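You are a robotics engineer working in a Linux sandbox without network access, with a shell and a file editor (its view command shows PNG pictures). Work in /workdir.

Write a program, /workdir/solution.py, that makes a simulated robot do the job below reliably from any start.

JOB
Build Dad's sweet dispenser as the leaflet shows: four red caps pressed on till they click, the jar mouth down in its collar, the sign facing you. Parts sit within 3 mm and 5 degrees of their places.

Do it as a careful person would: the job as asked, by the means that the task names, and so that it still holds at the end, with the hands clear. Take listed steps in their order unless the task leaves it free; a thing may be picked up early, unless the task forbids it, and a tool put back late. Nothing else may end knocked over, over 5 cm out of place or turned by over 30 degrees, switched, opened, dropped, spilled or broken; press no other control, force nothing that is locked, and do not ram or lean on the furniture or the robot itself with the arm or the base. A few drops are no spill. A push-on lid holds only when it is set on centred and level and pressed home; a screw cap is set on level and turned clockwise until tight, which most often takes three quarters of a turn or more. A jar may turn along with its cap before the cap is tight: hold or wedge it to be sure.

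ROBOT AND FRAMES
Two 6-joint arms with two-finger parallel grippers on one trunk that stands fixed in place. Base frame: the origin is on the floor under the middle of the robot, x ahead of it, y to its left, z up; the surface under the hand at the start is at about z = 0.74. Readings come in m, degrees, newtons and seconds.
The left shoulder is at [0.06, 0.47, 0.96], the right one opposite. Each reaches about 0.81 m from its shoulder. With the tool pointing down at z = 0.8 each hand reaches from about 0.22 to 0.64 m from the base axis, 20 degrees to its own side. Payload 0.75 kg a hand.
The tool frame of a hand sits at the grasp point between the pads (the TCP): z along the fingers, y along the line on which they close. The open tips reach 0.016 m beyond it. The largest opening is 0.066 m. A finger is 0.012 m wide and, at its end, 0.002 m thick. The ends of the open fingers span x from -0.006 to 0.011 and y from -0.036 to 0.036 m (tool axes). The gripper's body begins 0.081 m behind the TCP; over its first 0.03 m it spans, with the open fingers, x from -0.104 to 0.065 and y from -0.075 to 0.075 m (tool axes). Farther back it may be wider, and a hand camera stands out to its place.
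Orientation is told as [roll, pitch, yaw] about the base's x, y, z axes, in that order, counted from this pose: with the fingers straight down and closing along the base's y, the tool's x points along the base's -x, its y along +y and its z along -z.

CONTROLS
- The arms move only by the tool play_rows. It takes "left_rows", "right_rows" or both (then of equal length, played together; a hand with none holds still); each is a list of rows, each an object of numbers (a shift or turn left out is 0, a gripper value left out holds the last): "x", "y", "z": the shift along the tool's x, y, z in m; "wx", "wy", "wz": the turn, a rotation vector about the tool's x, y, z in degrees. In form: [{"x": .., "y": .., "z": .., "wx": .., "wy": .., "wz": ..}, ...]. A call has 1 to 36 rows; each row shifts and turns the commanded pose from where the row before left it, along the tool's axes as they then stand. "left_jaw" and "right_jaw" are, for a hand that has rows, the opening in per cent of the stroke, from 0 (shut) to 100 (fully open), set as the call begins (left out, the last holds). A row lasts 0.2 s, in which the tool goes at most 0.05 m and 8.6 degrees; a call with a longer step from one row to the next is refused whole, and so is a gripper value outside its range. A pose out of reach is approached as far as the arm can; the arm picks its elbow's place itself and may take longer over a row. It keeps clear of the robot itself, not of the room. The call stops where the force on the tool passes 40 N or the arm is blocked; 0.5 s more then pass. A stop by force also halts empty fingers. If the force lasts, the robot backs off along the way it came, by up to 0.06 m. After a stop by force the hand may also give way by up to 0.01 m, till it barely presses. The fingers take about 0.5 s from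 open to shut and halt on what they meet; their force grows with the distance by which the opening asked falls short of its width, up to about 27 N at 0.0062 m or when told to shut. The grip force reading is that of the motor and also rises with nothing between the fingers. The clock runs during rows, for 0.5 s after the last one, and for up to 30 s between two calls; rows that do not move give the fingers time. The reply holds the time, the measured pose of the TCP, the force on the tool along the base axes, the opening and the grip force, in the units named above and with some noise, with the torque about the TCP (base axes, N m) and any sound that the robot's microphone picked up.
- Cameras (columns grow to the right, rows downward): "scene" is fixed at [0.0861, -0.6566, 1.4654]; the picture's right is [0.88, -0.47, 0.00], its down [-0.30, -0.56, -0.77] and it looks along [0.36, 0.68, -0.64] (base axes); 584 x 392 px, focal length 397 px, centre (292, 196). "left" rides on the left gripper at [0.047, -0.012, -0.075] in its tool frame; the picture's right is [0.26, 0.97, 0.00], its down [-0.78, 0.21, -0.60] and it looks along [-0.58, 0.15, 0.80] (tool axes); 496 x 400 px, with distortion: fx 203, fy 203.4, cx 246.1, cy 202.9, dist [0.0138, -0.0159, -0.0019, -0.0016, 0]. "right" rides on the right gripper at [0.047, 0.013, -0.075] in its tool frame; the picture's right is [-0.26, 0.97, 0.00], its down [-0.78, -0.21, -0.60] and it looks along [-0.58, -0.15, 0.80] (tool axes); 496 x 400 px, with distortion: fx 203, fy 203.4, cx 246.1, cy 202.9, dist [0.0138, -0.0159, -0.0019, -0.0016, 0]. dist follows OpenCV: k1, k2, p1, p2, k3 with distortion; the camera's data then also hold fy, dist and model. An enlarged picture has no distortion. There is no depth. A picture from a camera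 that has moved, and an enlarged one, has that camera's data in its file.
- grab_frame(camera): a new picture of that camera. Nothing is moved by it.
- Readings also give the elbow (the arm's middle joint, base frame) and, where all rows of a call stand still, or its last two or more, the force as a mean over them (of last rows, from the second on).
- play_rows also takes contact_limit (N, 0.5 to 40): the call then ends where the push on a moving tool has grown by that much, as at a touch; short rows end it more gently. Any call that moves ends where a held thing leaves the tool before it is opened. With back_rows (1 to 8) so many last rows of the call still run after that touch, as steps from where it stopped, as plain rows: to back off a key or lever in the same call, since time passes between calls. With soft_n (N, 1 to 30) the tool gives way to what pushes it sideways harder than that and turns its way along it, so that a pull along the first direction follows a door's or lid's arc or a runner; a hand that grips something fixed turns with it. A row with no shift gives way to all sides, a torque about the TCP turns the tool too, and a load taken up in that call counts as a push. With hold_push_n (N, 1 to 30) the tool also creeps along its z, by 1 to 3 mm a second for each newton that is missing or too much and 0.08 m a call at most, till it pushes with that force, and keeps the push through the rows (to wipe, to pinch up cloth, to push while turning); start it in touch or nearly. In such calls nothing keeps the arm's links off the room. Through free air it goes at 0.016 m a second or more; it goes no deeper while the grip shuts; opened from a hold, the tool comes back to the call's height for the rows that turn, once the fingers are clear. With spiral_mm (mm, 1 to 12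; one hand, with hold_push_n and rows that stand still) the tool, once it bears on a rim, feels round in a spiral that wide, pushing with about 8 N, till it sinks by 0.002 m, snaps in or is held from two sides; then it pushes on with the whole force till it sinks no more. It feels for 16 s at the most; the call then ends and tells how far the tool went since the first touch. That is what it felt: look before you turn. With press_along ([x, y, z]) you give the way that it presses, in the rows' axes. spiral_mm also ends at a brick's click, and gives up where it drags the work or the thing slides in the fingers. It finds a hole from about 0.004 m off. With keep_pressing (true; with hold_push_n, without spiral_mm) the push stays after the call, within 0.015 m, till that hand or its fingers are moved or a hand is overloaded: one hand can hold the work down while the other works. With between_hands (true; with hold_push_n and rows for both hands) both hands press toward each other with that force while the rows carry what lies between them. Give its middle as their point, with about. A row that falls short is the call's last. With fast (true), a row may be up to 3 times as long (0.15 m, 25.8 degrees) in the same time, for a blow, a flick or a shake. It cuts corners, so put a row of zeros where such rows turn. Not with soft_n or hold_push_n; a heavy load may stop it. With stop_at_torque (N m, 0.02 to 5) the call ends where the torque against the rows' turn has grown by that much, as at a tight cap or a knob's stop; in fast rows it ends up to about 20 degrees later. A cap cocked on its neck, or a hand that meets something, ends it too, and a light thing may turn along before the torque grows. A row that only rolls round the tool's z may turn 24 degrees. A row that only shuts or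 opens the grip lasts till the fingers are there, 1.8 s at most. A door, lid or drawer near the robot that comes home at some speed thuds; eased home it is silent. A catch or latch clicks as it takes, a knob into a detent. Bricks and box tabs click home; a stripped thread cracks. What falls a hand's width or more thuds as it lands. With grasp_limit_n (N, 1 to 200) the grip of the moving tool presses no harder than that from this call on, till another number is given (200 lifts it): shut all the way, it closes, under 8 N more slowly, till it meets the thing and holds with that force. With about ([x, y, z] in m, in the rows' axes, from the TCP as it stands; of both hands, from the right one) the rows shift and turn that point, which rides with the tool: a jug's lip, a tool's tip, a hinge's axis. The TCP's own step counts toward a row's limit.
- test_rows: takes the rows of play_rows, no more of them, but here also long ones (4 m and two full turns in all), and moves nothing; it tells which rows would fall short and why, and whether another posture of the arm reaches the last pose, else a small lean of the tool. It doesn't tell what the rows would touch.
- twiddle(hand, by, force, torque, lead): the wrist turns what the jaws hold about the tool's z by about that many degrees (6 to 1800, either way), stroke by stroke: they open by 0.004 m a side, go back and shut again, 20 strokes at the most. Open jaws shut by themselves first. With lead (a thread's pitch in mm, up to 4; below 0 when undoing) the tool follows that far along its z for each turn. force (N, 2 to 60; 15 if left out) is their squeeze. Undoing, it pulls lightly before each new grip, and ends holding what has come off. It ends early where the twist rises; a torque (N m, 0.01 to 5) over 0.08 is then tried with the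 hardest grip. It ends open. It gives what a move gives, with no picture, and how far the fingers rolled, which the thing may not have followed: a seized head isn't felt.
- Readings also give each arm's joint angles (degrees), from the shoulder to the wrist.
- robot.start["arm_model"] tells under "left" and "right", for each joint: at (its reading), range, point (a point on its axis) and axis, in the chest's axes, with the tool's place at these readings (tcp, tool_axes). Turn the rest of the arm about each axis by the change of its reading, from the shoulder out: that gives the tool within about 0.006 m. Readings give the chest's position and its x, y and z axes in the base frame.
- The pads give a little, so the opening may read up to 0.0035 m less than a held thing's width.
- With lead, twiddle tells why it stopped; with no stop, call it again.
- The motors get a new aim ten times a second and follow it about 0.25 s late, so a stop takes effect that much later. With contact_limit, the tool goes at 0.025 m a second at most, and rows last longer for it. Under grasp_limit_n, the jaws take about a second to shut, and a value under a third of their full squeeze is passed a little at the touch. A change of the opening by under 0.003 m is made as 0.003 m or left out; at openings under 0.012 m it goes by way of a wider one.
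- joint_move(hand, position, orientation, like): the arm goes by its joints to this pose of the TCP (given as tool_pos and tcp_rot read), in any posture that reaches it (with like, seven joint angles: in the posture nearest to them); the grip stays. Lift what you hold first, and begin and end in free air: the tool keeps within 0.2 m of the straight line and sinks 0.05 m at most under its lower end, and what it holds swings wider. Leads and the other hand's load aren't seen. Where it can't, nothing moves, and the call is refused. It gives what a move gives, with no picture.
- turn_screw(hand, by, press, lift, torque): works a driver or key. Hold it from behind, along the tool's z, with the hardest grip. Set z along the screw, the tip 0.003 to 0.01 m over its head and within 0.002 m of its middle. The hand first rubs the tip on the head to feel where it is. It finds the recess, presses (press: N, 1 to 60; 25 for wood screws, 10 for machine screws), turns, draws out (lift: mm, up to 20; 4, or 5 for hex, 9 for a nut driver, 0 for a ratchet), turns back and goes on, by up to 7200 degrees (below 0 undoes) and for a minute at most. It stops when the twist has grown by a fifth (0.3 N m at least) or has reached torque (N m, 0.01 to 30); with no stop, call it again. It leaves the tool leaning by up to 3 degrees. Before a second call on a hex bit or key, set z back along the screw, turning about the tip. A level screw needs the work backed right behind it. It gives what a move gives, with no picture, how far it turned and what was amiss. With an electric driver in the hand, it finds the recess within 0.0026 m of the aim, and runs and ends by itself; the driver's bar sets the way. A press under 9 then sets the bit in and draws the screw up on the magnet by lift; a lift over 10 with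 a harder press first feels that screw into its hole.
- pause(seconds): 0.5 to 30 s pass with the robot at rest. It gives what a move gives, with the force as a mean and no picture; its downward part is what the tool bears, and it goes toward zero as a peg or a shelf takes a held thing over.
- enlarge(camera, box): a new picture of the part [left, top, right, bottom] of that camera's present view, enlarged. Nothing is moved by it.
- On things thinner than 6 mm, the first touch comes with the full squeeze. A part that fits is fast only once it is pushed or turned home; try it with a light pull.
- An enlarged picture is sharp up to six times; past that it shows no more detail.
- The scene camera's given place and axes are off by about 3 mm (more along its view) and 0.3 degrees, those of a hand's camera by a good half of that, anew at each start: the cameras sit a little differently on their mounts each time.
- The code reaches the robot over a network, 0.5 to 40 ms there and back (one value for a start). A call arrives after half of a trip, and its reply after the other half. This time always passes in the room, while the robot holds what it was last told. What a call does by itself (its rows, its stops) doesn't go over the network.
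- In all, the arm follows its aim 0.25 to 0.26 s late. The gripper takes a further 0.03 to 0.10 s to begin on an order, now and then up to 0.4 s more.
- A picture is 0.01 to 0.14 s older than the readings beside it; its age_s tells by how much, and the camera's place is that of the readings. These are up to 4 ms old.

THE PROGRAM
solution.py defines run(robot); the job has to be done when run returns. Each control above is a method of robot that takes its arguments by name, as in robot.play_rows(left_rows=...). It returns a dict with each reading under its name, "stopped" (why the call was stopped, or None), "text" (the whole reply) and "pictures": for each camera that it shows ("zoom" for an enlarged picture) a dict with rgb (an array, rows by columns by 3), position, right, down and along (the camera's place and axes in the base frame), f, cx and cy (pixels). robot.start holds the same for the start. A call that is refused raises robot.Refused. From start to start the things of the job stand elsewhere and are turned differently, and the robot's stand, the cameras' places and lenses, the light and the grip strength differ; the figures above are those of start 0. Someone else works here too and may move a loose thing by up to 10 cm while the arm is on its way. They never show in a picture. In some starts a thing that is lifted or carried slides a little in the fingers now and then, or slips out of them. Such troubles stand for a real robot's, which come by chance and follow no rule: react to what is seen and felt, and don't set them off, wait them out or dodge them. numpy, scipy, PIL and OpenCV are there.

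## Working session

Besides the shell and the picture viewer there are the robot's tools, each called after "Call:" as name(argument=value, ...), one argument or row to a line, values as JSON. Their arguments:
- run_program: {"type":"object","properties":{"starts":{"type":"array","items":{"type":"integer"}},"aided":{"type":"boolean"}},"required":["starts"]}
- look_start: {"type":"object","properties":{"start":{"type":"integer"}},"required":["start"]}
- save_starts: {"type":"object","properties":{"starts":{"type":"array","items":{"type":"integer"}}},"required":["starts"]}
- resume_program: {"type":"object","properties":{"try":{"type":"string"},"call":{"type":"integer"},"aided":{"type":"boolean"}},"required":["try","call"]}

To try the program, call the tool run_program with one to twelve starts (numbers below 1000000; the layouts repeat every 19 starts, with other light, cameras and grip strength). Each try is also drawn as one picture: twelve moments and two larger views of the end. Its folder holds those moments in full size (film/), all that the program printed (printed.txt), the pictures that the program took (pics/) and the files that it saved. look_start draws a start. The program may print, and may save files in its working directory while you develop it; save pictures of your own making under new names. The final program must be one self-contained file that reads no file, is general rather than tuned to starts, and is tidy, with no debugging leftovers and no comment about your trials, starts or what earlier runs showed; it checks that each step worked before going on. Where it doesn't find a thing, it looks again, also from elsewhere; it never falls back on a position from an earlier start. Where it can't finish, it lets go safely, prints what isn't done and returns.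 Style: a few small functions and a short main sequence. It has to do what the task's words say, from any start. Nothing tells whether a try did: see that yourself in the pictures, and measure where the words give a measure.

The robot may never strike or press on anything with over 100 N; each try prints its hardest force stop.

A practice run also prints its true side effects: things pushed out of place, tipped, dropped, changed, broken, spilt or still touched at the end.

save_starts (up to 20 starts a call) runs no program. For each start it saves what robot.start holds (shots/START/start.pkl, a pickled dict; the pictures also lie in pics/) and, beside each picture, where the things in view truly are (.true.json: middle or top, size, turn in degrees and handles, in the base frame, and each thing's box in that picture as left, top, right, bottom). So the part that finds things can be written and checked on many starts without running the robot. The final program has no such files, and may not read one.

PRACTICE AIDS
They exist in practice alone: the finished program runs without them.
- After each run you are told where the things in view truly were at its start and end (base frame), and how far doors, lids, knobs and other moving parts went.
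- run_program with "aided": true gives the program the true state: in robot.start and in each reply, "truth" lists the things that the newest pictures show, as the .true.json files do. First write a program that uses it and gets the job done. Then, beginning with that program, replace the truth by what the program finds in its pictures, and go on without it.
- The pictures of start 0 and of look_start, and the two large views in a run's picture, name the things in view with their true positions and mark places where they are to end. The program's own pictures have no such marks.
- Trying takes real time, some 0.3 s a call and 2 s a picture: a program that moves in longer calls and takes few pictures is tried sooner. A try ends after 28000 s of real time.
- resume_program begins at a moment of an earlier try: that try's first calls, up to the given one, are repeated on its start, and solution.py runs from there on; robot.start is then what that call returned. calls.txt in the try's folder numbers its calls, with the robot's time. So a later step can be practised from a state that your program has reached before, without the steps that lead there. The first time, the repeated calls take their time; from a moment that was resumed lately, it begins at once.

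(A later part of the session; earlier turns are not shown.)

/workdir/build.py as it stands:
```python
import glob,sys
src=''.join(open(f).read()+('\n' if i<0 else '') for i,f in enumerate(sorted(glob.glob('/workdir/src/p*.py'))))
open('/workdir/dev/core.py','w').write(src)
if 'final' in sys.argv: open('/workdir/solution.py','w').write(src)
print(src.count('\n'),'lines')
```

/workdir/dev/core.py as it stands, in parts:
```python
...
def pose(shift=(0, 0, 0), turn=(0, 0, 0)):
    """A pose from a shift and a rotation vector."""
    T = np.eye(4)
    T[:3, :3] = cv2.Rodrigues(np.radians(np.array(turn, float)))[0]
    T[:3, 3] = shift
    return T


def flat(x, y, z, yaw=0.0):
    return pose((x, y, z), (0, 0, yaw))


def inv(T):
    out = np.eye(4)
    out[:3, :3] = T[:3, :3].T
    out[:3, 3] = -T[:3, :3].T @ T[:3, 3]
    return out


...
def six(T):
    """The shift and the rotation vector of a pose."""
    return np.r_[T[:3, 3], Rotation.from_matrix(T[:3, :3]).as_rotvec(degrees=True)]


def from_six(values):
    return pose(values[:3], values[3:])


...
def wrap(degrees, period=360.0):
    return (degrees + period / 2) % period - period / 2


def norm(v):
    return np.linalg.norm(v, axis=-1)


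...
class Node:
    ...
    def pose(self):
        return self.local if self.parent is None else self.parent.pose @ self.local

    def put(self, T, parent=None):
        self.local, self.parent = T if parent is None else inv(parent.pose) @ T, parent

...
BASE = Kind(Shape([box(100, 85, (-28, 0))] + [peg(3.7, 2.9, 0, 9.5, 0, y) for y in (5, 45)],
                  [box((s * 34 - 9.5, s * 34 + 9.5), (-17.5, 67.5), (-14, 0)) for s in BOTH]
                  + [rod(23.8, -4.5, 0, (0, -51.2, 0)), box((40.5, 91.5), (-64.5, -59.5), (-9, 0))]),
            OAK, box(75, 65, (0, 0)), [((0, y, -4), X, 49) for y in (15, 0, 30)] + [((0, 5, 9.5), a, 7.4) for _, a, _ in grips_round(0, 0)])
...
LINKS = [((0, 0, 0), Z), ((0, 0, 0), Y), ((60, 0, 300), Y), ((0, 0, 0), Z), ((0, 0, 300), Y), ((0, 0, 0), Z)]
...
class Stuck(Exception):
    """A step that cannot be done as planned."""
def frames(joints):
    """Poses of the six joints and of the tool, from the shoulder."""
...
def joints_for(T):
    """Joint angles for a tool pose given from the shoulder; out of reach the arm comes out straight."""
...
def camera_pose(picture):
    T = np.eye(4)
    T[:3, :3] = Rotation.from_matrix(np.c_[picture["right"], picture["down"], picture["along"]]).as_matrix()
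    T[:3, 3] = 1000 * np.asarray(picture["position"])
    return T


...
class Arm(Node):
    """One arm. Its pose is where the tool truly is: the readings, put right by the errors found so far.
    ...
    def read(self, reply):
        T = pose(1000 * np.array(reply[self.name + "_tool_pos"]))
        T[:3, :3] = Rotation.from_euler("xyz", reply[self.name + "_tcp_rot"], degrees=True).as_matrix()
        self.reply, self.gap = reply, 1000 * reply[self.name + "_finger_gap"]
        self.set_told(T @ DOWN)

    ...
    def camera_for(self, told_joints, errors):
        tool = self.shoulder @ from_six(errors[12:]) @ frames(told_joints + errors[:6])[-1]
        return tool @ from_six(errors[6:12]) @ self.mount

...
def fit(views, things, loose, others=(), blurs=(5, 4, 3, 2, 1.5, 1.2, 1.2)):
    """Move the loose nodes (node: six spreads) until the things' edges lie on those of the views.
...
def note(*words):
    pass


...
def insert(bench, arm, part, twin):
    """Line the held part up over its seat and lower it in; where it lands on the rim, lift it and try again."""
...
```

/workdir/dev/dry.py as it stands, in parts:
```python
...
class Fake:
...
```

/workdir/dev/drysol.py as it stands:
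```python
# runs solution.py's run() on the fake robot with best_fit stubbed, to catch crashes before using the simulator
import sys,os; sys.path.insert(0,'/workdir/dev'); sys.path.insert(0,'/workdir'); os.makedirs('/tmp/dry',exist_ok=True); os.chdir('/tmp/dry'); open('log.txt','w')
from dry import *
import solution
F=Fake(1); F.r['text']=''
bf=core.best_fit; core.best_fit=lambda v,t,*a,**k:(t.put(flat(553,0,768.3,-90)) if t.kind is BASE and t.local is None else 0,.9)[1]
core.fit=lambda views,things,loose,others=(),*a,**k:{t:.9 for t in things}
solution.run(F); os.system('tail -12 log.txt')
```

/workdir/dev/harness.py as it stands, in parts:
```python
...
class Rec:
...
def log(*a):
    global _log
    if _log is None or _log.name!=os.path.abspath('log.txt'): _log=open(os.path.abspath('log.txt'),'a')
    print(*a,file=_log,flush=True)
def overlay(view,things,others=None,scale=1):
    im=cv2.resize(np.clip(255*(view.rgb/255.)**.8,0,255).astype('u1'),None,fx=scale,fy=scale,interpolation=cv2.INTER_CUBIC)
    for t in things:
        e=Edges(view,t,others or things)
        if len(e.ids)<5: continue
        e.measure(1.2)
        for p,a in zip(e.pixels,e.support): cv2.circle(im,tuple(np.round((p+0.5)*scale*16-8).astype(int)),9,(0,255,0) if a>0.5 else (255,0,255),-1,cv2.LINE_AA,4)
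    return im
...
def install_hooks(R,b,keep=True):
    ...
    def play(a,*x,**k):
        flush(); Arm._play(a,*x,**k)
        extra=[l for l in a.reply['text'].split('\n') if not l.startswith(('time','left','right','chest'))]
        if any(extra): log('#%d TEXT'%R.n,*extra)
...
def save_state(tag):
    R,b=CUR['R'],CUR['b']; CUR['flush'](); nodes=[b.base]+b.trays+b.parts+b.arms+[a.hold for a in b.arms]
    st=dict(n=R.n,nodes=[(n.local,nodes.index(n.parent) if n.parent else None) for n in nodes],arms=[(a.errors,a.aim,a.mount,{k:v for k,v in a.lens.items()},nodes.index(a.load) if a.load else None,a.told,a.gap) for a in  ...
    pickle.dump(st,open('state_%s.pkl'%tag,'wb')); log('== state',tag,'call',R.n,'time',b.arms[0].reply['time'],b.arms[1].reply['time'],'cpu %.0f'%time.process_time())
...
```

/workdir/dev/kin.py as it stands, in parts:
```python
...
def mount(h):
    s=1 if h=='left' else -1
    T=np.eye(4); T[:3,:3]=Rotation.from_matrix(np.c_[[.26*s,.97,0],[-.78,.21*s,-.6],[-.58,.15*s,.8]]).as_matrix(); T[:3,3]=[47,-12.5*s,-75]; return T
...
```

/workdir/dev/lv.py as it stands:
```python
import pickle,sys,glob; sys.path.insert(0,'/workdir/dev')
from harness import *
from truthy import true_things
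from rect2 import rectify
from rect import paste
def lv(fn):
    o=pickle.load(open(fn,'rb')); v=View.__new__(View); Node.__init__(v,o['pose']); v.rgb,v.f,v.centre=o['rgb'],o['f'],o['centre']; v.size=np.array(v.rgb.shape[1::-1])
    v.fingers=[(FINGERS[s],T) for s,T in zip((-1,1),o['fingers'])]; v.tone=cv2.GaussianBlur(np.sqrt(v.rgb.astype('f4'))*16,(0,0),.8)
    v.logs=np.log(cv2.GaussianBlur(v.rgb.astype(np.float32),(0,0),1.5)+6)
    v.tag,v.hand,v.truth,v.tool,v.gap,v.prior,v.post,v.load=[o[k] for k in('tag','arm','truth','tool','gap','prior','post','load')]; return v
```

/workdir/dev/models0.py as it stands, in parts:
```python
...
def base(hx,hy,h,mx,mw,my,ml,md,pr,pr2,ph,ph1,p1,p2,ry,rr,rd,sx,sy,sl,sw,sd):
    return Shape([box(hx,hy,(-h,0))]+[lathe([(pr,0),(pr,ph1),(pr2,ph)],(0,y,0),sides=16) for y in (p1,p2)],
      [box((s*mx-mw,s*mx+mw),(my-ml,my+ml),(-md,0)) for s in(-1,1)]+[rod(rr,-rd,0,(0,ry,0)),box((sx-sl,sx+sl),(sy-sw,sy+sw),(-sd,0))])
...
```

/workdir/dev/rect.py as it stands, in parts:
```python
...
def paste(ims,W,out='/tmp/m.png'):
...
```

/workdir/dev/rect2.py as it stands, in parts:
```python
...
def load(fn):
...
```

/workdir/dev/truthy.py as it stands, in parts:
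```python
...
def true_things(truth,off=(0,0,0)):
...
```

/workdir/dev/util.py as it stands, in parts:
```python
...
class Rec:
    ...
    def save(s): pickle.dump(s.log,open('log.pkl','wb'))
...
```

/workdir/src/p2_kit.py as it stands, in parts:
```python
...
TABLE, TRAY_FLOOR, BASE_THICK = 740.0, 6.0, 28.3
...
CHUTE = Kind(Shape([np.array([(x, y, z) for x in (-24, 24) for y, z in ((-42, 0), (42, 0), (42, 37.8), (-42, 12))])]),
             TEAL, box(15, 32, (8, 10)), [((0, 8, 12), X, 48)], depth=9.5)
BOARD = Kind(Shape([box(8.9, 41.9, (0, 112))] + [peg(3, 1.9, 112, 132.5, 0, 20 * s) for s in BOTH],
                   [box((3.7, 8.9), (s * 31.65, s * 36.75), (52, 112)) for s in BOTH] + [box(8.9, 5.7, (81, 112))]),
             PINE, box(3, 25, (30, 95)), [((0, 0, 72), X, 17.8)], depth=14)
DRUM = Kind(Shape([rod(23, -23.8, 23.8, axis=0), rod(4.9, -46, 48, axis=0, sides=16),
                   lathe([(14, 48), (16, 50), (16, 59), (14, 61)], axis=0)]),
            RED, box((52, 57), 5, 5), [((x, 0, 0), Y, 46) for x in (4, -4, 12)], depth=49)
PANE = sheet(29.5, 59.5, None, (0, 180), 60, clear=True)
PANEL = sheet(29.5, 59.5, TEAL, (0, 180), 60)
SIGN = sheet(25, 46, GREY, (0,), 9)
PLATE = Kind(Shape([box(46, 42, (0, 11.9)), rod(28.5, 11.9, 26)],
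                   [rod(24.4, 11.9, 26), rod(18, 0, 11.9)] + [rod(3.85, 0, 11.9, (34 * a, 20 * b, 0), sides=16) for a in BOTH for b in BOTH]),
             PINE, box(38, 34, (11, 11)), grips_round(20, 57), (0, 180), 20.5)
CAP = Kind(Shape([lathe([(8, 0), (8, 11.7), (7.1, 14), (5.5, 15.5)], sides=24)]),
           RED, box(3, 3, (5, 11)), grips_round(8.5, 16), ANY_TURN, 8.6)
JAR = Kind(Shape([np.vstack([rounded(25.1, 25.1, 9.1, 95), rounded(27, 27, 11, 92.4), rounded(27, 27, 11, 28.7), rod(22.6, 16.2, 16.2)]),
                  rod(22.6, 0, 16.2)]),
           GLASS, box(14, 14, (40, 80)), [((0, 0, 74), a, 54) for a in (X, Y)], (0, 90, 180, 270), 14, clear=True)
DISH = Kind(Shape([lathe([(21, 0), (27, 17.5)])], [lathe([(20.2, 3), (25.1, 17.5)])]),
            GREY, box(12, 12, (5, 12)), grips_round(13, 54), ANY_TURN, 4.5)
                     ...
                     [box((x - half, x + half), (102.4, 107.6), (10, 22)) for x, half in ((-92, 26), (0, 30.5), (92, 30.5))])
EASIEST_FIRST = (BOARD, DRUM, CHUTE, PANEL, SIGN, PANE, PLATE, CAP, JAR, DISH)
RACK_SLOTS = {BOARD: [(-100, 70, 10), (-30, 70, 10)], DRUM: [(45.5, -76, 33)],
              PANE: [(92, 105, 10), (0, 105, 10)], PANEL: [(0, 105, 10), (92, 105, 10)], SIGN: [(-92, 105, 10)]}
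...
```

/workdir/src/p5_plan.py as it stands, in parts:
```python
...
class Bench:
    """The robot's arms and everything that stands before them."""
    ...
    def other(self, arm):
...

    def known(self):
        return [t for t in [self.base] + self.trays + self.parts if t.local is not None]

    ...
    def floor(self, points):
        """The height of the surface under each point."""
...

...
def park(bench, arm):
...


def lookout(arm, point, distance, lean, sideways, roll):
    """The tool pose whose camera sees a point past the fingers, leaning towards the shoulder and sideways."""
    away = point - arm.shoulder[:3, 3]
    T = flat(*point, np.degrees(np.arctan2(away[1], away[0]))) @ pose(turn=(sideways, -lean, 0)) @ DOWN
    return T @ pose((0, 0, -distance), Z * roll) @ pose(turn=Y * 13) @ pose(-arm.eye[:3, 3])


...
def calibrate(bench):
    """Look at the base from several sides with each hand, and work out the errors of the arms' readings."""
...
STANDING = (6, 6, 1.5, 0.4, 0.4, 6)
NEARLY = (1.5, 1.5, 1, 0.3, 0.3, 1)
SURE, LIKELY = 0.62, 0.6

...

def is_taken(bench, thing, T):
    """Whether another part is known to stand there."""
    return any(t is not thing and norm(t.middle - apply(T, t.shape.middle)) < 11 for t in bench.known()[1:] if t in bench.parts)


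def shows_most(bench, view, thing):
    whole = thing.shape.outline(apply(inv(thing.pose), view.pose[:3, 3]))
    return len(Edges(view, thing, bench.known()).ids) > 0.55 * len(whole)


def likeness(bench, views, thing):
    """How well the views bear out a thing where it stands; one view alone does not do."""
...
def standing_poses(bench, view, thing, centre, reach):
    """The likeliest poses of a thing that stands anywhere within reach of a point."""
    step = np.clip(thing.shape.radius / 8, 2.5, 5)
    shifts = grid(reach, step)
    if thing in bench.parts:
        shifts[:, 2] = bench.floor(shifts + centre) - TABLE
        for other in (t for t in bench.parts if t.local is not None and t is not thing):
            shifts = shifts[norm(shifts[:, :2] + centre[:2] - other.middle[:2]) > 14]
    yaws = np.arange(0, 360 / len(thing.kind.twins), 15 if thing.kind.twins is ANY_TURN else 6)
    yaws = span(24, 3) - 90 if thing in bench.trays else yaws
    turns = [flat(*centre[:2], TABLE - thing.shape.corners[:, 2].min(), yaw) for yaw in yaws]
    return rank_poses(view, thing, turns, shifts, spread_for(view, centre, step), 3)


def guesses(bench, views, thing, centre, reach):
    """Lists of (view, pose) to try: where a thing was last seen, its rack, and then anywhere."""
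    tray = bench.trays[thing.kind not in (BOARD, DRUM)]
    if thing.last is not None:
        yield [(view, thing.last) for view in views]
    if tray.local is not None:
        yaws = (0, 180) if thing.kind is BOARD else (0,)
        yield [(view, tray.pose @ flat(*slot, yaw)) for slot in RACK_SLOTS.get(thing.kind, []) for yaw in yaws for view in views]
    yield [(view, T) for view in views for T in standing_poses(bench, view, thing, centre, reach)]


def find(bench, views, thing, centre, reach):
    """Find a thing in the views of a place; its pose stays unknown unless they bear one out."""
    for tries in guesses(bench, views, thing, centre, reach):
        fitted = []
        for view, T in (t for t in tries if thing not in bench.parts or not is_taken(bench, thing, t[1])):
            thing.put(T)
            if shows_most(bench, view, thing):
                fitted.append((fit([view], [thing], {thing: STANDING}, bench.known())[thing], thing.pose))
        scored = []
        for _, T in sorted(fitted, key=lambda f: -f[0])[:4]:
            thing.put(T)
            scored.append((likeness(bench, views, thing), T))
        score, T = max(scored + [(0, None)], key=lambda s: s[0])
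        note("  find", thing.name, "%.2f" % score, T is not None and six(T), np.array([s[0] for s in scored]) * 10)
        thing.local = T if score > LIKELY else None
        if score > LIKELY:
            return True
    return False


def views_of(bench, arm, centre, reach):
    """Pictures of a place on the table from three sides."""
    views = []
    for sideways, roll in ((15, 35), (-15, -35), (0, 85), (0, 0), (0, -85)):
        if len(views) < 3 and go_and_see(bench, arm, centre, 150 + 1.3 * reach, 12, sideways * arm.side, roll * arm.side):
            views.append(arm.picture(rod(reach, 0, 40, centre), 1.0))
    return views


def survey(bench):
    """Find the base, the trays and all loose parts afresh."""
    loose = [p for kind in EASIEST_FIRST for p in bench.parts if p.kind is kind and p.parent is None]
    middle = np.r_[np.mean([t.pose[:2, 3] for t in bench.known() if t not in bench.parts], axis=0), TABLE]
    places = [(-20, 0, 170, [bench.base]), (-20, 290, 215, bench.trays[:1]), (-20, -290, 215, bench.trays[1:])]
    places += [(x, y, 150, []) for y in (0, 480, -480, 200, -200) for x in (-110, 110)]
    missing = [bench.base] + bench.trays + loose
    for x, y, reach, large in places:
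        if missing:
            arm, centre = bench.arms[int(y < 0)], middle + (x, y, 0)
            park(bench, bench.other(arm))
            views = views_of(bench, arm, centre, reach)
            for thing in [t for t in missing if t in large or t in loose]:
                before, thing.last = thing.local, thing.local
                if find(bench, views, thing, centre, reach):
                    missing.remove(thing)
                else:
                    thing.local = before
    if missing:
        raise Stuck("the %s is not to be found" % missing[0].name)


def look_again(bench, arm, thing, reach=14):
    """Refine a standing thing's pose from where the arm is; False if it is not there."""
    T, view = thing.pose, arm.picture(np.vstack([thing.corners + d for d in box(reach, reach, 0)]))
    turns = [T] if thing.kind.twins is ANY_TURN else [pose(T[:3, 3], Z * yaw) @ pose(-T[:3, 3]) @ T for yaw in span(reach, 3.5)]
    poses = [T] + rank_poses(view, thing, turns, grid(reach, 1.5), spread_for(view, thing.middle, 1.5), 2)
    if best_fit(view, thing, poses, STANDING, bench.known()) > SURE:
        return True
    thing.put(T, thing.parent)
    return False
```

View /tmp/m.png

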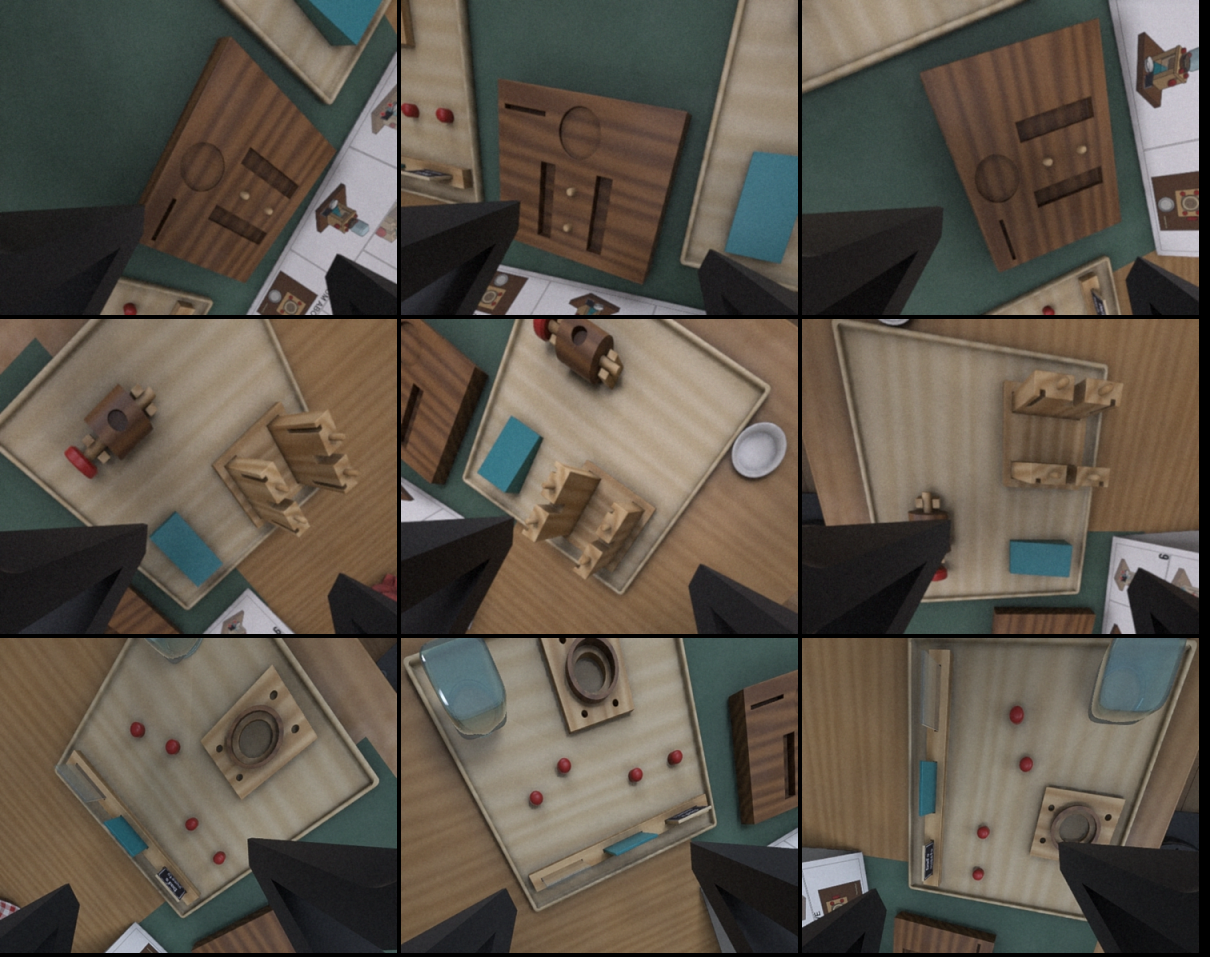

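```bash
cd /workdir && python3 - <<'E'
s=open('src/p5_plan.py').read()
old=s[s.index("def survey(bench):"):s.index("def look_again(bench, arm, thing, reach=14):")]
new='''def find_at(bench, centre, reach, things):
    """Look for things round a point; gives those that are not there."""
    arm = bench.arms[int(centre[1] < 0)]
    park(bench, bench.other(arm))
    views = views_of(bench, arm, centre, reach)
    return [thing for thing in things if not find(bench, views, thing, centre, reach)]


def survey(bench):
    """Find the base, the trays and all loose parts afresh."""
    middle = np.r_[np.mean([t.pose[:2, 3] for t in bench.known() if t not in bench.parts], axis=0), TABLE]
    loose, missing = [p for kind in WOODWORK + FITTINGS for p in bench.parts if p.kind is kind and p.parent is None], []
    for tray, kinds, side in zip(bench.trays, (WOODWORK, FITTINGS), (1, -1)):
        centre = middle + (-50, 290 * side, 0) if tray.local is None else tray.pose[:3, 3]
        missing += find_at(bench, centre - 15 * X, 225, [tray] + [p for p in loose if p.kind in kinds])
    if any(tray in missing for tray in bench.trays):
        raise Stuck("a tray is not to be found")
    middle = np.mean([tray.pose[:3, 3] for tray in bench.trays], axis=0)
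    missing += find_at(bench, middle, 225, [bench.base])
    places = [middle + (x, y, 0) for y in (0, 240, -240, 480, -480) for x in (-80, 80)]
    while missing and places:
        near = (bench.tray_of(missing[0]) if missing[0].local is None else missing[0]).middle
        near = near + (-50, 0.5 * (near - middle)[1], 0) * (missing[0].local is None)
        missing = find_at(bench, places.pop(np.argmin(norm(places - near))), 150, missing)
    if missing:
        raise Stuck("the %s is not to be found" % missing[0].name)


'''
s=s.replace(old,new)
old=s[s.index("def guesses("):s.index("def views_of(")]
new='''def guesses(bench, views, thing, centre, reach):
    """Lists of (view, pose) to try: where a thing was last seen, in its rack, and then anywhere."""
    tray, yaws = bench.tray_of(thing), (0, 180) if thing.kind is BOARD else (0,)
    if thing.local is not None:
        yield list(itertools.product(views, [thing.pose]))
    if thing.kind in RACK_SLOTS:
        yield list(itertools.product(views, [tray.pose @ flat(*slot, yaw) for slot in RACK_SLOTS[thing.kind] for yaw in yaws]))
    if thing.kind not in (PANE, PANEL, SIGN):
        yield [(view, T) for view in views for T in standing_poses(bench, view, thing, centre, reach)]


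def find(bench, views, thing, centre, reach):
    """Find a thing in the views of a place; False, with its pose as it was, unless they bear one out."""
    before = thing.local
    for tries in guesses(bench, views, thing, centre, reach):
        fitted, scored = [], [(0.0, None)]
        for view, T in tries:
            thing.put(T)
            if not is_taken(bench, thing) and shows_most(bench, view, thing):
                fitted.append((fit([view], [thing], {thing: STANDING}, bench.known())[thing], thing.pose))
        for _, T in sorted(fitted, key=lambda f: -f[0])[:4]:
            thing.put(T)
            scored.append((likeness(bench, views, thing), T))
        score, thing.local = max(scored, key=lambda s: s[0])
        note("  find", thing.name, "%.2f" % score, thing.local is not None and six(thing.local), np.array([s[0] for s in scored]) * 10)
        if score > LIKELY:
            return True
        thing.local = before
    return False


'''
s=s.replace(old,new)
old=s[s.index("def is_taken("):s.index("def shows_most(")]
new='''def is_taken(bench, thing):
    """Whether a part stands where another one is known to be."""
    return thing in bench.parts and any(t is not thing and t in bench.parts and norm(t.middle - thing.middle) < 11 for t in bench.known())


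'''
s=s.replace(old,new)
s=s.replace('''        shifts[:, 2] = bench.floor(shifts + centre) - TABLE
        for other''','''        shifts[:, 2] = bench.floor(shifts + centre) - TABLE
        shifts = shifts[shifts[:, 0] + centre[0] < bench.tray_of(thing).pose[0, 3] + 165]
        for other''')
s=s.replace('''    def known(self):''','''    def tray_of(self, part):
        return self.trays[part.kind not in WOODWORK]

    def known(self):''')
s=s.replace("SURE, LIKELY = 0.62, 0.6","SURE, LIKELY = 0.62, 0.66").replace("pose(turn=Y * 13) @ pose(-arm.eye","pose(turn=Y * 16) @ pose(-arm.eye")
s=s.replace("near = near + (-50, 0.5 * (near - middle)[1], 0) * (missing[0].local is None)","near = near if missing[0].local is not None else near + (-50, 0.5 * (near - middle)[1], 0)")
open('src/p5_plan.py','w').write(s)
s=open('src/p2_kit.py').read()
s=s.replace("EASIEST_FIRST = (BOARD, DRUM, CHUTE, PANEL, SIGN, PANE, PLATE, CAP, JAR, DISH)","WOODWORK, FITTINGS = (BOARD, DRUM, CHUTE, DISH), (PANEL, SIGN, PANE, PLATE, CAP, JAR)")
open('src/p2_kit.py','w').write(s)
s=open('dev/findtest.py').read()
s=s[:s.index("    loose=")]+'''    missing=[]
    for k,(tray,kinds,y) in enumerate(zip(b.trays,(WOODWORK,FITTINGS),(290,-290))):
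        print('\\n  place',k,end=' ')
        missing+=[t for t in [tray]+[p for kd in kinds for p in b.parts if p.kind is kd] if not find(b,V[3*k+3:3*k+6],t,m+(-65,y,0),225)]
    print('\\n',run,'missing',[t.name for t in missing],'%.0fs'%(time.time()-t0))
'''
open('dev/findtest.py','w').write(s)
E
python3 build.py; cd dev; python3 findtest.py 018_start0 018_start5 & python3 findtest.py 018_start10 018_start14 >/tmp/f2; wait; cat /tmp/f2
```

```text
1418 lines

  place 0 woy 0.82 d7; rid 0.88 d7; led 0.85 d8; drm 0.93 d7; che 0.98 d8; dih 0.56 d358; 
  place 1 fiy 0.91 d7; bal 0.82 d7; sin 0.92 d8; ace 0.83 d9; toe 0.92 d7; ca1 0.87 d7; ca2 0.86 d8; ca3 0.85 d7; ca4 0.81 d7; jar 0.88 d6; 
 018_start0 missing ['dish'] 21s

  place 0 woy 0.75 d3; rid 0.70 d1; led 0.69 d0; drm 0.94 d4; che 0.98 d3; dih 0.82 d5; 
  place 1 fiy 0.91 d5; bal 0.90 d6; sin 0.91 d6; ace 0.82 d4; toe 0.94 d4; ca1 0.85 d3; ca2 0.85 d3; ca3 0.85 d3; ca4 0.85 d6; jar 0.83 d3; 
 018_start5 missing [] 22s

  place 0 woy 0.80 d5; rid 0.93 d4; led 0.92 d3; drm 0.94 d6; che 0.98 d6; dih 0.88 d5; 
  place 1 fiy 0.92 d7; bal 0.86 d5; sin 0.90 d6; ace 0.67 d5; toe 0.93 d6; ca1 0.87 d7; ca2 0.86 d7; ca3 0.85 d7; ca4 0.85 d7; jar 0.91 d7; 
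 018_start10 missing [] 21s

  place 0 woy 0.85 d7; rid 0.93 d8; led 0.91 d9; drm 0.95 d8; che 0.97 d7; dih 0.88 d9; 
  place 1 fiy 0.93 d8; bal 0.94 d8; sin 0.94 d8; ace 0.78 d5; toe 0.94 d7; ca1 0.86 d9; ca2 0.87 d9; ca3 0.85 d7; ca4 0.84 d8; jar 0.83 d7; 
 018_start14 missing [] 21s
```

```bash
cd /workdir/dev && cat > /tmp/t.py <<'E'
import sys; sys.argv=['x']; sys.path.insert(0,'/workdir/dev')
from findtest import *
V=[lv(f) for f in sorted(glob.glob(f'/workdir/runs/018_start5/v/*.pkl'))[-9:]]
b=Bench(Fake(1)); b.base.put(V[0].prior['base']); m=np.r_[b.base.pose[:2,3],TABLE]
core.note=print
for t in [b.trays[0]]+b.parts[1:3]: find(b,V[3:6],t,m+(-65,290,0),225)
paste([cv2.resize(overlay(v,b.known(),scale=2),None,fx=.6,fy=.6,interpolation=cv2.INTER_AREA) for v in V[3:6]],1210)
E
python3 /tmp/t.py
```

```text
  find woodwork tray 0.75 [474.8 163.5 739.5  -0.5   0.6 -90.2] [0.  7.5 7.2 6.8 7.5]
  find right side board 0.70 [545.  189.1 748.1  -0.5   0.6 -90.9] [0.  6.3 6.6 6.1 7. ]
  find left side board 0.69 [545.2 260.  748.7  -0.2   0.9 -90.9] [0.  6.3 6.1 6.9 6.1]
```

View /tmp/m.png

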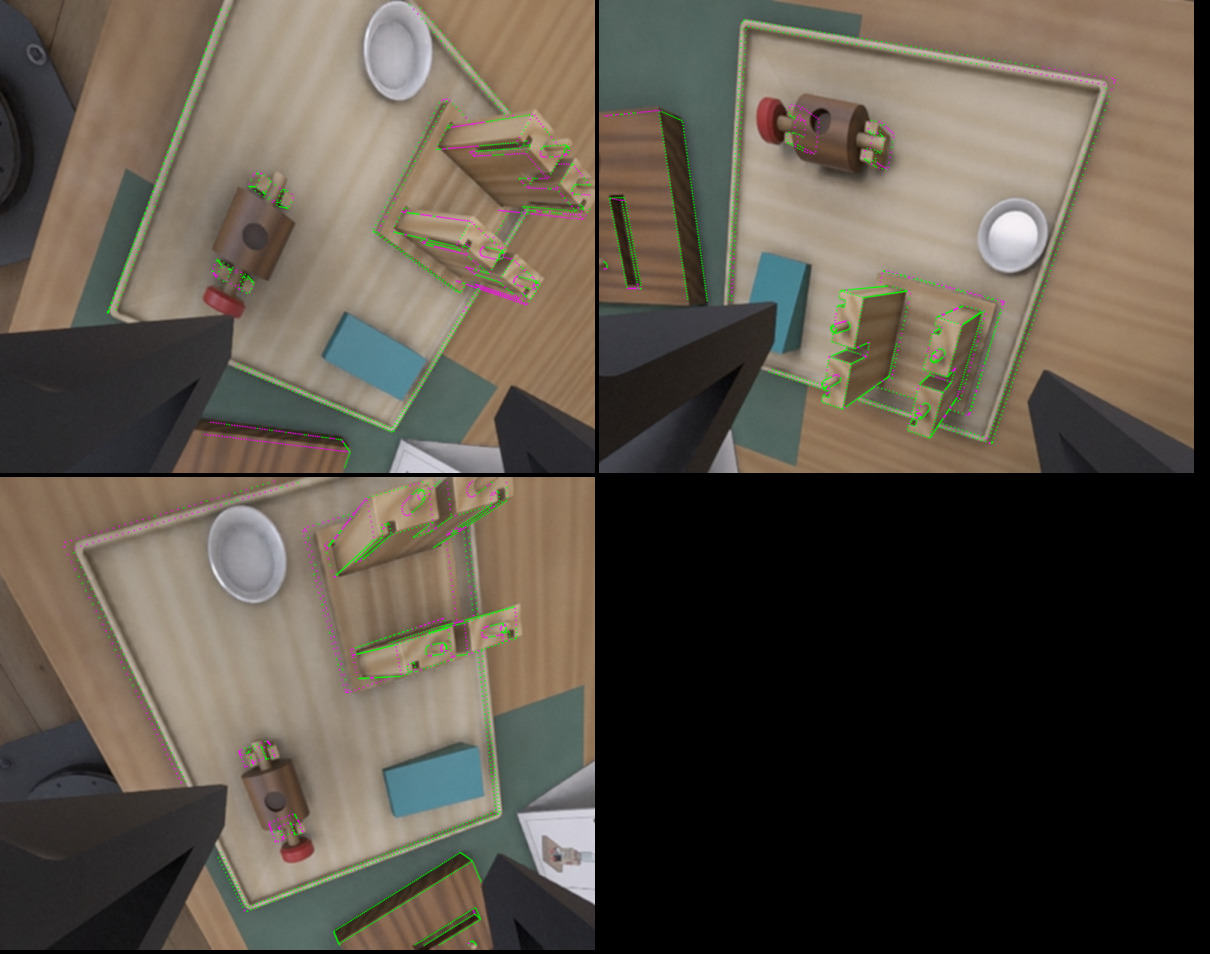

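```bash
cd /workdir/dev && ls ../runs/018_start5/pics | head -5; ls ../runs/018_start5/pics | wc -l; cat ../runs/018_start5/pics/$(ls ../runs/018_start5/pics | grep json | tail -1) | head -c 600; python3 - <<'E'
from lv import *
v=lv('/workdir/runs/018_start5/v/050.pkl') if os.path.exists('/workdir/runs/018_start5/v/050.pkl') else lv(sorted(glob.glob('/workdir/runs/018_start5/v/*.pkl'))[-4])
print(v.truth[0]); print([t['name'] for t in v.truth])
E
```

```text
000_left.json
000_left.png
000_right.json
000_right.png
000_scene.json
56
{"position": [0.384, -0.4385, 1.1552], "right": [-0.9285, 0.2479, -0.2765], "down": [0.0994, 0.8834, 0.458], "along": [0.3578, 0.3978, -0.8448], "f": 353.4, "cx": 193.1, "cy": 359.7, "age_s": 0.101}{'name': 'oak dispenser base', 'centre': [0.511, -0.135, 0.759], 'size': [0.2, 0.17, 0.039], 'yaw': -77.0, 'tilt': 0, 'foot_top_z': [0.74, 0.779]}
['oak dispenser base', 'sweet chute', 'grooved side board', 'grooved side board', 'dosing drum', 'dispenser panel', 'acrylic pane', 'collared top plate', 'upturned glass jar', 'sweet dish', 'chalkboard sign', 'dowel cap', 'dowel cap', 'dowel cap', 'dowel cap', 'woodwork tray']
```

```bash
cd /workdir/dev && cat > camdata.py <<'E'
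from lv import *
from dry import Fake
import json
out=[]
for run in sys.argv[1:]:
    d=f'/workdir/runs/{run}'; b=Bench(Fake(1))
    js=sorted(glob.glob(d+'/pics/*zoom*.json')); vs=sorted(glob.glob(d+'/v/*.pkl')); assert len(js)==len(vs),(len(js),len(vs))
    st=pickle.load(open(glob.glob(d+'/state_*.pkl')[0],'rb'))
    for j,f in zip(js,vs):
        v=lv(f); k=int(v.hand=='right'); arm=b.arms[k]; mount=st['arms'][k][2]
        told=camera_pose(json.load(open(j)))@inv(mount); q=joints_for(inv(arm.shoulder)@told)
        ts=[t for t in true_things(v.truth) if t.kind not in(JAR,PANE,CAP,DRUM,DISH)]
        B=[t for t in ts if t.kind is BASE]
        arm.mount=mount; C=arm.camera_for(q,st['arms'][k][0]); Bs=st['nodes'][0][0]
        tb=true_things(lv(vs[0]).truth)[0].pose
        v.local=tb@inv(Bs)@C
        a=fit([v],ts,{v:(8,8,8,1.5,1.5,1.5)},ts,(6,5,4,3,3,2,1.5,1.2,1.2))
        out.append((run,k,q,v.pose,mount,v.tag,max(a.values())))
pickle.dump(out,open('/tmp/cam.pkl','wb')); print(np.round([o[-1] for o in out],2).min())
E
python3 camdata.py 018_start0 018_start5 018_start10 018_start14; cat > camfit.py <<'E'
from harness import *
np.set_printoptions(precision=2)
D=pickle.load(open('/tmp/cam.pkl','rb')); keys=sorted({d[:2] for d in D})
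def feats(q):
    F=frames(q); h=lambda a,b:np.hypot(*F[a][:2,3])-np.hypot(*F[b][:2,3]) if 0 else (F[a][:3,3]-F[b][:3,3])@F[0][:3,0]
    g=np.zeros((6,)); P=[(F[2][:3,3]/2,.8,1),((F[2][:3,3]+F[4][:3,3])/2,.7,3),((F[4][:3,3]+F[6][:3,3])/2,.9,5)]
    for j in range(6):
        ax=F[j][:3,:3]@LINKS[j][1]
        g[j]=sum(np.cross(p-F[j][:3,3],-Z*m*9.81e-3)@ax for p,m,l in P if l>=j)
    return g
def cam(k,q,m,e,sh,mode):
    dq=e[:6]+(sh[:6]*feats(q) if 's' in mode else 0)
    T=pose((60,470*(1-2*k),960))@from_six(e[12:18])@frames(q+dq)[-1]
    return T@from_six(e[6:12])@m
for mode in('','s'):
    def res(x,show=False):
        r=[]
        for d in D:
            e=x[6:].reshape(-1,18)[keys.index(d[:2])]; C=cam(d[1],d[2],d[4],e,x[:6],mode); P=pose((0,0,300))
            r.append(six(inv(C@P)@d[3]@P))
        r=np.array(r)
        if show: return r
        return np.r_[(r/np.repeat([.6,.13],3)).ravel(),(x[6:].reshape(-1,18)/Arm.ERROR_SPREAD).ravel(),x[:6]/3]
    x=least_squares(res,np.zeros(6+18*len(keys)),loss='soft_l1',f_scale=2,max_nfev=12).x; r=res(x,1)
    print(mode,'rms',np.sqrt((r**2).mean(0)),'sag',x[:6]); print(x[6:].reshape(-1,18))
E
time python3 camfit.py
```

```text
0.9
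 rms [0.79 0.99 0.92 0.32 0.3  0.19] sag [0. 0. 0. 0. 0. 0.]
[[-0.66 -0.14 -0.75  2.68  2.08 -1.81  0.65 -1.08 -0.67  0.13 -0.05  0.    4.22 -2.89  2.14  0.52  0.77 -0.06]
 [-0.05 -0.61  0.05  1.11 -1.14 -0.56  2.74 -1.02 -2.54  0.08  0.13 -0.01 -1.02 -1.83  0.15 -0.42  0.42 -0.  ]
 [ 0.25 -0.07 -0.21 -0.67  0.82 -1.29  1.86 -0.47 -1.45  0.02  0.11 -0.01  1.64  0.2   1.99  0.15  0.47  0.02]
 [ 0.54 -0.21 -0.55 -1.99  1.68 -1.83 -1.24 -0.09 -0.28  0.11 -0.25  0.01  4.82  1.97  2.51 -0.41  0.8   0.05]
 [-0.18 -0.07 -0.47  0.21 -2.06 -0.77 -0.25  0.79 -0.72 -0.05 -0.09  0.02 -7.77  0.6  -1.53  0.07  0.44  0.02]
 [-0.43 -0.11 -0.56  1.94 -0.83 -0.31  1.3  -0.49 -2.67 -0.19 -0.29 -0.01 -3.98 -2.92 -0.28 -0.35  0.06 -0.04]
 [-1.32 -0.28 -0.73  3.89 -1.2  -4.72  2.16 -0.96 -3.26  0.03  0.08  1.   -2.85 -1.29  0.01  0.69  0.48 -0.05]
 [-0.32 -0.28 -1.29  0.64  2.14 -1.11  0.86  0.26 -0.31 -0.13  0.19 -0.01  2.31 -0.04 -0.09 -0.35  0.9  -0.02]]
s rms [0.97 1.02 0.99 0.34 0.33 0.21] sag [ 0.    0.03 -0.05  0.26  0.32  0.  ]
[[-0.56 -0.16 -0.75  2.69  2.08 -1.67 -0.07 -0.84  0.19  0.15  0.08 -0.12  2.72 -2.26  1.36  0.32  0.54 -0.14]
 [-0.05 -1.04  0.6   1.06 -1.26 -0.51  2.29 -0.76 -1.26  0.08  0.18 -0.04 -0.78 -1.36  0.06 -0.26  0.28 -0.01]
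 [ 0.26 -0.34  0.11 -0.66  0.74 -1.17  1.31 -0.32 -0.5   0.03  0.2  -0.08  0.79 -0.01  0.94 -0.05  0.27  0.06]
 [ 0.42 -0.02 -0.73 -1.97  1.74 -1.78 -1.65 -0.34  0.16  0.06 -0.16 -0.11  2.92  1.5   1.39 -0.2   0.46  0.11]
 [-0.41 -0.58  0.3   0.13 -2.18 -1.06  0.11  0.61 -0.27 -0.06 -0.13 -0.05 -3.55  0.87 -0.92  0.04  0.26 -0.08]
 [-0.31 -0.74  0.15  1.95 -0.91 -0.22  1.15 -0.52 -1.66 -0.18 -0.3  -0.02 -2.09 -2.02  0.1  -0.34  0.01 -0.08]
 [-1.2  -0.73 -0.08  3.82 -1.36 -3.07  1.58 -0.56 -1.49  0.08  0.14 -0.81 -1.47 -0.07 -0.01  0.58  0.2  -0.33]
 [-0.33 -0.36 -1.09  0.64  2.09 -1.1   0.51  0.13  0.24 -0.12  0.27 -0.07  1.62  0.19  0.2  -0.2   0.7  -0.08]]
real	1m52.875s
user	1m55.059s
sys	0m0.121s
```

```bash
cd /workdir/dev && cat plot.py | head -20; cat > camfit2.py <<'E'
import sys
src=open('/workdir/dev/camfit.py').read(); exec(src[:src.index('for mode in')])
R=[]
for key in keys:
    DD=[d for d in D if d[:2]==key]; k=key[1]; sh=pose((60,470*(1-2*k),960))
    def res(e):
        P=pose((0,0,300)); r=np.array([six(inv(cam(k,d[2],d[4],e,0,'')@P)@d[3]@P) for d in DD])
        return np.r_[(r/np.repeat([.8,.25],3)).ravel(),e/np.array([1.5,1.5,1.5,5,5,5,2,2,2,.2,.2,.2,2,2,2,.1,.1,.1])]
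    e=least_squares(res,np.zeros(18)).x; prev=None
    print(key,e[:6])
    for d in DD:
        T=d[3]@inv(from_six(e[6:12])@d[4]); dq=wrap(joints_for(inv(sh@from_six(e[12:]))@T)-d[2]-e[:6])
        R.append(np.r_[dq,feats(d[2]),d[2],np.sign(d[2]-prev) if prev is not None else np.zeros(6)]); prev=d[2]
        if key[0]=='018_start5': print('  ',d[5],dq,feats(d[2])[1:5],d[2].round())
R=np.array(R); np.save('/tmp/R.npy',R); print(R[:,:6].std(0))
for j in range(6): print(j,'corr grav %.2f sign %.2f q %.2f dir %.2f'%tuple(np.corrcoef(R[:,j],x)[0,1] for x in(R[:,6+j]+1e-9*np.random.rand(len(R)),np.sign(R[:,6+j].round(3))+1e-9*np.random.rand(len(R)),R[:,12+j],R[:,18+j])))
E
python3 camfit2.py
```

```text
import numpy as np, cv2
def plot(series,w=500,h=260,title=''):
    im=np.full((h,w,3),255,'u1'); xs=np.concatenate([s[0] for s in series]); ys=np.concatenate([s[1] for s in series])
    x0,x1,y0,y1=xs.min(),xs.max(),ys.min(),ys.max(); x1+=1e-9; y1+=1e-9
    cols=[(0,0,0),(220,0,0),(0,150,0),(0,0,220),(200,120,0),(150,0,150),(0,150,150)]
    P=lambda x,y:(int(40+(x-x0)/(x1-x0)*(w-50)),int(h-20-(y-y0)/(y1-y0)*(h-35)))
    for y in np.linspace(y0,y1,5): cv2.line(im,P(x0,y),P(x1,y),(220,220,220)); cv2.putText(im,'%.2f'%y,(0,P(x0,y)[1]),0,.35,(0,0,0))
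    for x in np.linspace(x0,x1,5): cv2.putText(im,'%.1f'%x,(P(x,y0)[0]-15,h-4),0,.35,(0,0,0))
    for s,c in zip(series,cols):
        pts=[P(x,y) for x,y in zip(s[0],s[1])]
        if len(s)<3: cv2.polylines(im,[np.array(pts)],False,c,1,cv2.LINE_AA)
        for p in pts: cv2.circle(im,p,2,c,-1)
    cv2.putText(im,title,(45,11),0,.4,(0,0,0)); return im
('018_start0', 0) [-0.71  0.65 -0.84  2.66  2.06 -1.82]
('018_start0', 1) [-0.08 -0.07 -0.03  1.09 -1.1  -0.64]
('018_start10', 0) [ 0.15  0.31 -0.21 -0.68  0.8  -1.46]
('018_start10', 1) [ 0.65  0.52 -0.53 -1.99  1.56 -1.73]
('018_start14', 0) [-0.05  0.32 -0.67  0.17 -2.01 -0.73]
('018_start14', 1) [-0.54  0.17 -0.58  1.92 -0.84 -0.37]
('018_start5', 0) [-1.31  0.37 -0.66  3.89 -1.06 -3.68]
   4 [-0.14  0.01 -0.33  0.31  0.48 -0.15] [7.91 3.71 0.   0.17] [-47.  33.  41.  -0.  95.   1.]
   6 [ 0.11 -0.66  1.22 -0.07 -0.72  0.24] [9.33 4.05 0.05 0.37] [-51.  50.  42.  -4.  63.   1.]
   8 [ 0.02  0.21 -0.81 -0.49  0.39  0.52] [ 9.51  3.93 -0.56  0.15] [-72.  57.  40.  45.  66.  31.]
   10 [-0.33  0.04 -0.1   1.02  0.31 -0.75] [ 8.71  4.04 -0.02  0.51] [-52.  40.  66.   3.  39.  75.]
   12 [-0.15 -0.27  0.98 -0.18 -1.1   0.83] [9.17 3.97 0.49 0.2 ] [-35.  49.  50. -41.  61.  46.]
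   14 [ 0.02 -0.83  1.98 -0.32 -1.16  0.86] [9.61 3.89 0.62 0.13] [-32.  61.  30. -46.  75. -36.]
   16 [ 0.07 -0.45  1.02 -0.47 -0.97  0.32] [9.05 4.03 0.21 0.35] [-47.  45.  51. -17.  59. -70.]
   18 [ 0.1   0.83 -2.   -0.74  1.27  0.71] [ 9.25  3.96 -0.39  0.25] [-66.  50.  41.  28.  70. -31.]
   38 [ 0.22 -2.43  6.82  1.7  -5.62 -3.35] [ 8.53  3.89 -0.38  0.18] [-69.  39.  55.  27.  72.  12.]
   40 [ 0.07  0.53 -0.79 -0.03  0.27 -0.09] [9.21 3.77 0.46 0.18] [-35.  54.  25. -32.  89. -13.]
   42 [ 0.17 -0.23  0.4  -0.32 -0.33 -0.08] [ 8.97  3.96 -0.19  0.31] [-61.  45.  38.  13.  76.  76.]
   44 [ 0.48  2.61 -5.8  -0.3   3.28  2.48] [ 7.68  3.45 -0.26 -0.07] [-56.  33.  41.  19. 111.  24.]
   46 [-0.26  1.99 -3.93  0.07  2.62 -1.29] [ 7.42  3.47  0.37 -0.1 ] [-12.  30.  50. -27. 109. -12.]
   48 [-0.41 -0.36  0.44  0.37  0.02 -0.5 ] [ 6.41  3.75 -0.17  0.1 ] [-46.  15.  68.  11.  91.  77.]
('018_start5', 1) [-0.33  0.56 -1.39  0.66  2.16 -1.11]
   21 [-0.05  0.19 -0.56 -0.16  0.58 -0.08] [ 8.08  3.74 -0.    0.09] [35. 35. 62.  0. 78. -1.]
   23 [-0.03  0.09 -0.21 -0.02  0.16  0.25] [ 8.51  3.57 -0.45 -0.1 ] [16. 44. 54. 31. 88. 44.]
   25 [-0.55 -0.23  0.05  0.82 -0.19 -0.8 ] [ 8.55  3.61  0.34 -0.07] [ 52.  44.  50. -23.  91.  29.]
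   27 [-0.36 -0.6   0.55  0.37 -0.69 -0.06] [ 6.52  3.33  0.51 -0.14] [ 64.  21. 101. -54.  57.  -7.]
   29 [-0.02 -0.89  1.7  -0.13 -1.35 -0.02] [8.43 3.75 0.14 0.08] [ 42.  40.  46.  -9.  89. -81.]
   31 [ 0.07  0.21 -0.29 -0.17  0.22  0.03] [ 6.72  3.47 -0.39  0.03] [ 14.  21.  95.  36.  57. -53.]
   33 [ 0.02  1.26 -2.21  0.25  1.76 -0.42] [7.37 3.79 0.01 0.13] [35. 25. 71. -1. 75. -1.]
   35 [-0.05 -0.34  0.51 -0.3  -0.4  -0.29] [ 8.39  3.59 -0.45 -0.09] [15. 42. 53. 31. 91. 46.]
   51 [-0.23 -0.57  0.44  0.26 -0.13 -0.07] [ 5.46  3.56  0.32 -0.11] [ 31.   7.  84. -21.  97.  -8.]
   53 [ 0.65  0.02 -0.25 -0.5   0.06  0.69] [ 5.59  3.54 -0.31 -0.13] [-21.   9.  82.  21.  99.   6.]
   55 [-0.01 -0.2   0.28  0.23 -0.31  0.22] [4.33 3.81 0.24 0.13] [ 18.  -6.  96. -16.  82. -69.]
[0.27 0.79 1.67 0.41 1.12 0.69]
0 corr grav 0.08 sign 0.08 q -0.22 dir -0.18
1 corr grav -0.05 sign 0.09 q -0.05 dir 0.02
2 corr grav 0.11 sign 0.08 q 0.02 dir 0.14
3 corr grav 0.11 sign 0.04 q -0.11 dir -0.26
4 corr grav -0.05 sign -0.06 q 0.15 dir 0.00
5 corr grav -0.11 sign 0.14 q -0.13 dir -0.09
```

```bash
cd /workdir && cat > solution.py <<'E'
import sys; sys.path.insert(0,'/workdir/dev')
from harness import *
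np.set_printoptions(precision=2)
def run(robot):
    R=Rec(robot); b=Bench(R); install_hooks(R,b)
    try:
        sb=core.sight_base
        def sight(bench,arm,reach):
            s1=sb(bench,arm,reach); t1=arm.told; arm.play([arm.aim]*5); s2=sb(bench,arm,reach)
            if s1 and s2: P=pose((0,0,300)); log('seen',six(inv(s1[0][2]@P)@s2[0][2]@P),'told',six(inv(t1@arm.mount@P)@arm.told@arm.mount@P))
            return s2
        core.sight_base=sight
        log(calibrate(b)); [log(a.errors) for a in b.arms]; save_state('cal')
    except Exception as e: log(traceback.format_exc()[-700:]); print(repr(e))
    CUR['flush']()
E
python3 dev/drysol.py | tail -2
```

```text
[0. 0. 0. 0. 0. 0. 0. 0. 0. 0. 0. 0. 0. 0. 0. 0. 0. 0.]
== state cal call 62 time 0.0 0.0 cpu 11
```

Call:
run_program(
  starts=[5],
  aided=true,
)

```text
start 5: the program ran to its end; ended at 95 s after 66 calls; force stops 0; side effects: none; picture: runs/019_start5/film.png
truly, at the start (base frame, m): oak dispenser base middle [0.511, -0.135, 0.759], turned -77.0 degrees; sweet chute middle [0.545, 0.075, 0.765], turned -90.0 degrees; grooved side board middle [0.545, 0.19, 0.816], turned -90.0 degrees; grooved side board middle [0.545, 0.26, 0.816], turned -90.0 degrees; dosing drum middle [0.399, 0.107, 0.773], turned -90.0 degrees; dispenser panel middle [0.58, -0.42, 0.78], turned -90.0 degrees; acrylic pane middle [0.58, -0.512, 0.78], turned -90.0 degrees; collared top plate middle [0.4, -0.34, 0.759], turned -90.0 degrees; upturned glass jar middle [0.389, -0.537, 0.793], turned 179.0 degrees; sweet dish middle [0.44, 0.276, 0.755], turned -158.0 degrees; chalkboard sign middle [0.58, -0.328, 0.773], turned -90.0 degrees; dowel cap middle [0.51, -0.312, 0.754], turned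 -90.0 degrees; dowel cap middle [0.51, -0.492, 0.754], turned -90.0 degrees; dowel cap middle [0.51, -0.372, 0.754], turned -90.0 degrees; dowel cap middle [0.505, -0.453, 0.754], turned -23.0 degrees; fittings tray middle [0.475, -0.42, 0.751], turned -90.0 degrees
truly, at the end (base frame, m): oak dispenser base middle [0.511, -0.135, 0.759], turned -77.0 degrees; sweet chute middle [0.545, 0.075, 0.765], turned -90.0 degrees; grooved side board middle [0.545, 0.19, 0.816], turned -90.0 degrees; grooved side board middle [0.545, 0.26, 0.816], turned -90.0 degrees; dosing drum middle [0.399, 0.107, 0.773], turned -90.0 degrees; dispenser panel middle [0.58, -0.42, 0.78], turned -90.0 degrees; acrylic pane middle [0.58, -0.512, 0.78], turned -90.0 degrees; collared top plate middle [0.4, -0.34, 0.759], turned -90.0 degrees; upturned glass jar middle [0.389, -0.537, 0.793], turned 179.0 degrees; sweet dish middle [0.44, 0.276, 0.755], turned -158.0 degrees; chalkboard sign middle [0.58, -0.328, 0.773], turned -90.0 degrees; dowel cap middle [0.51, -0.312, 0.754], turned -90.0 degrees; dowel cap middle [0.51, -0.492, 0.754], turned -90.0 degrees; dowel cap middle [0.51, -0.372, 0.754], turned -90.0 degrees; dowel cap middle [0.505, -0.453, 0.754], turned -23.0 degrees; fittings tray middle [0.475, -0.42, 0.751], turned -90.0 degrees
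```

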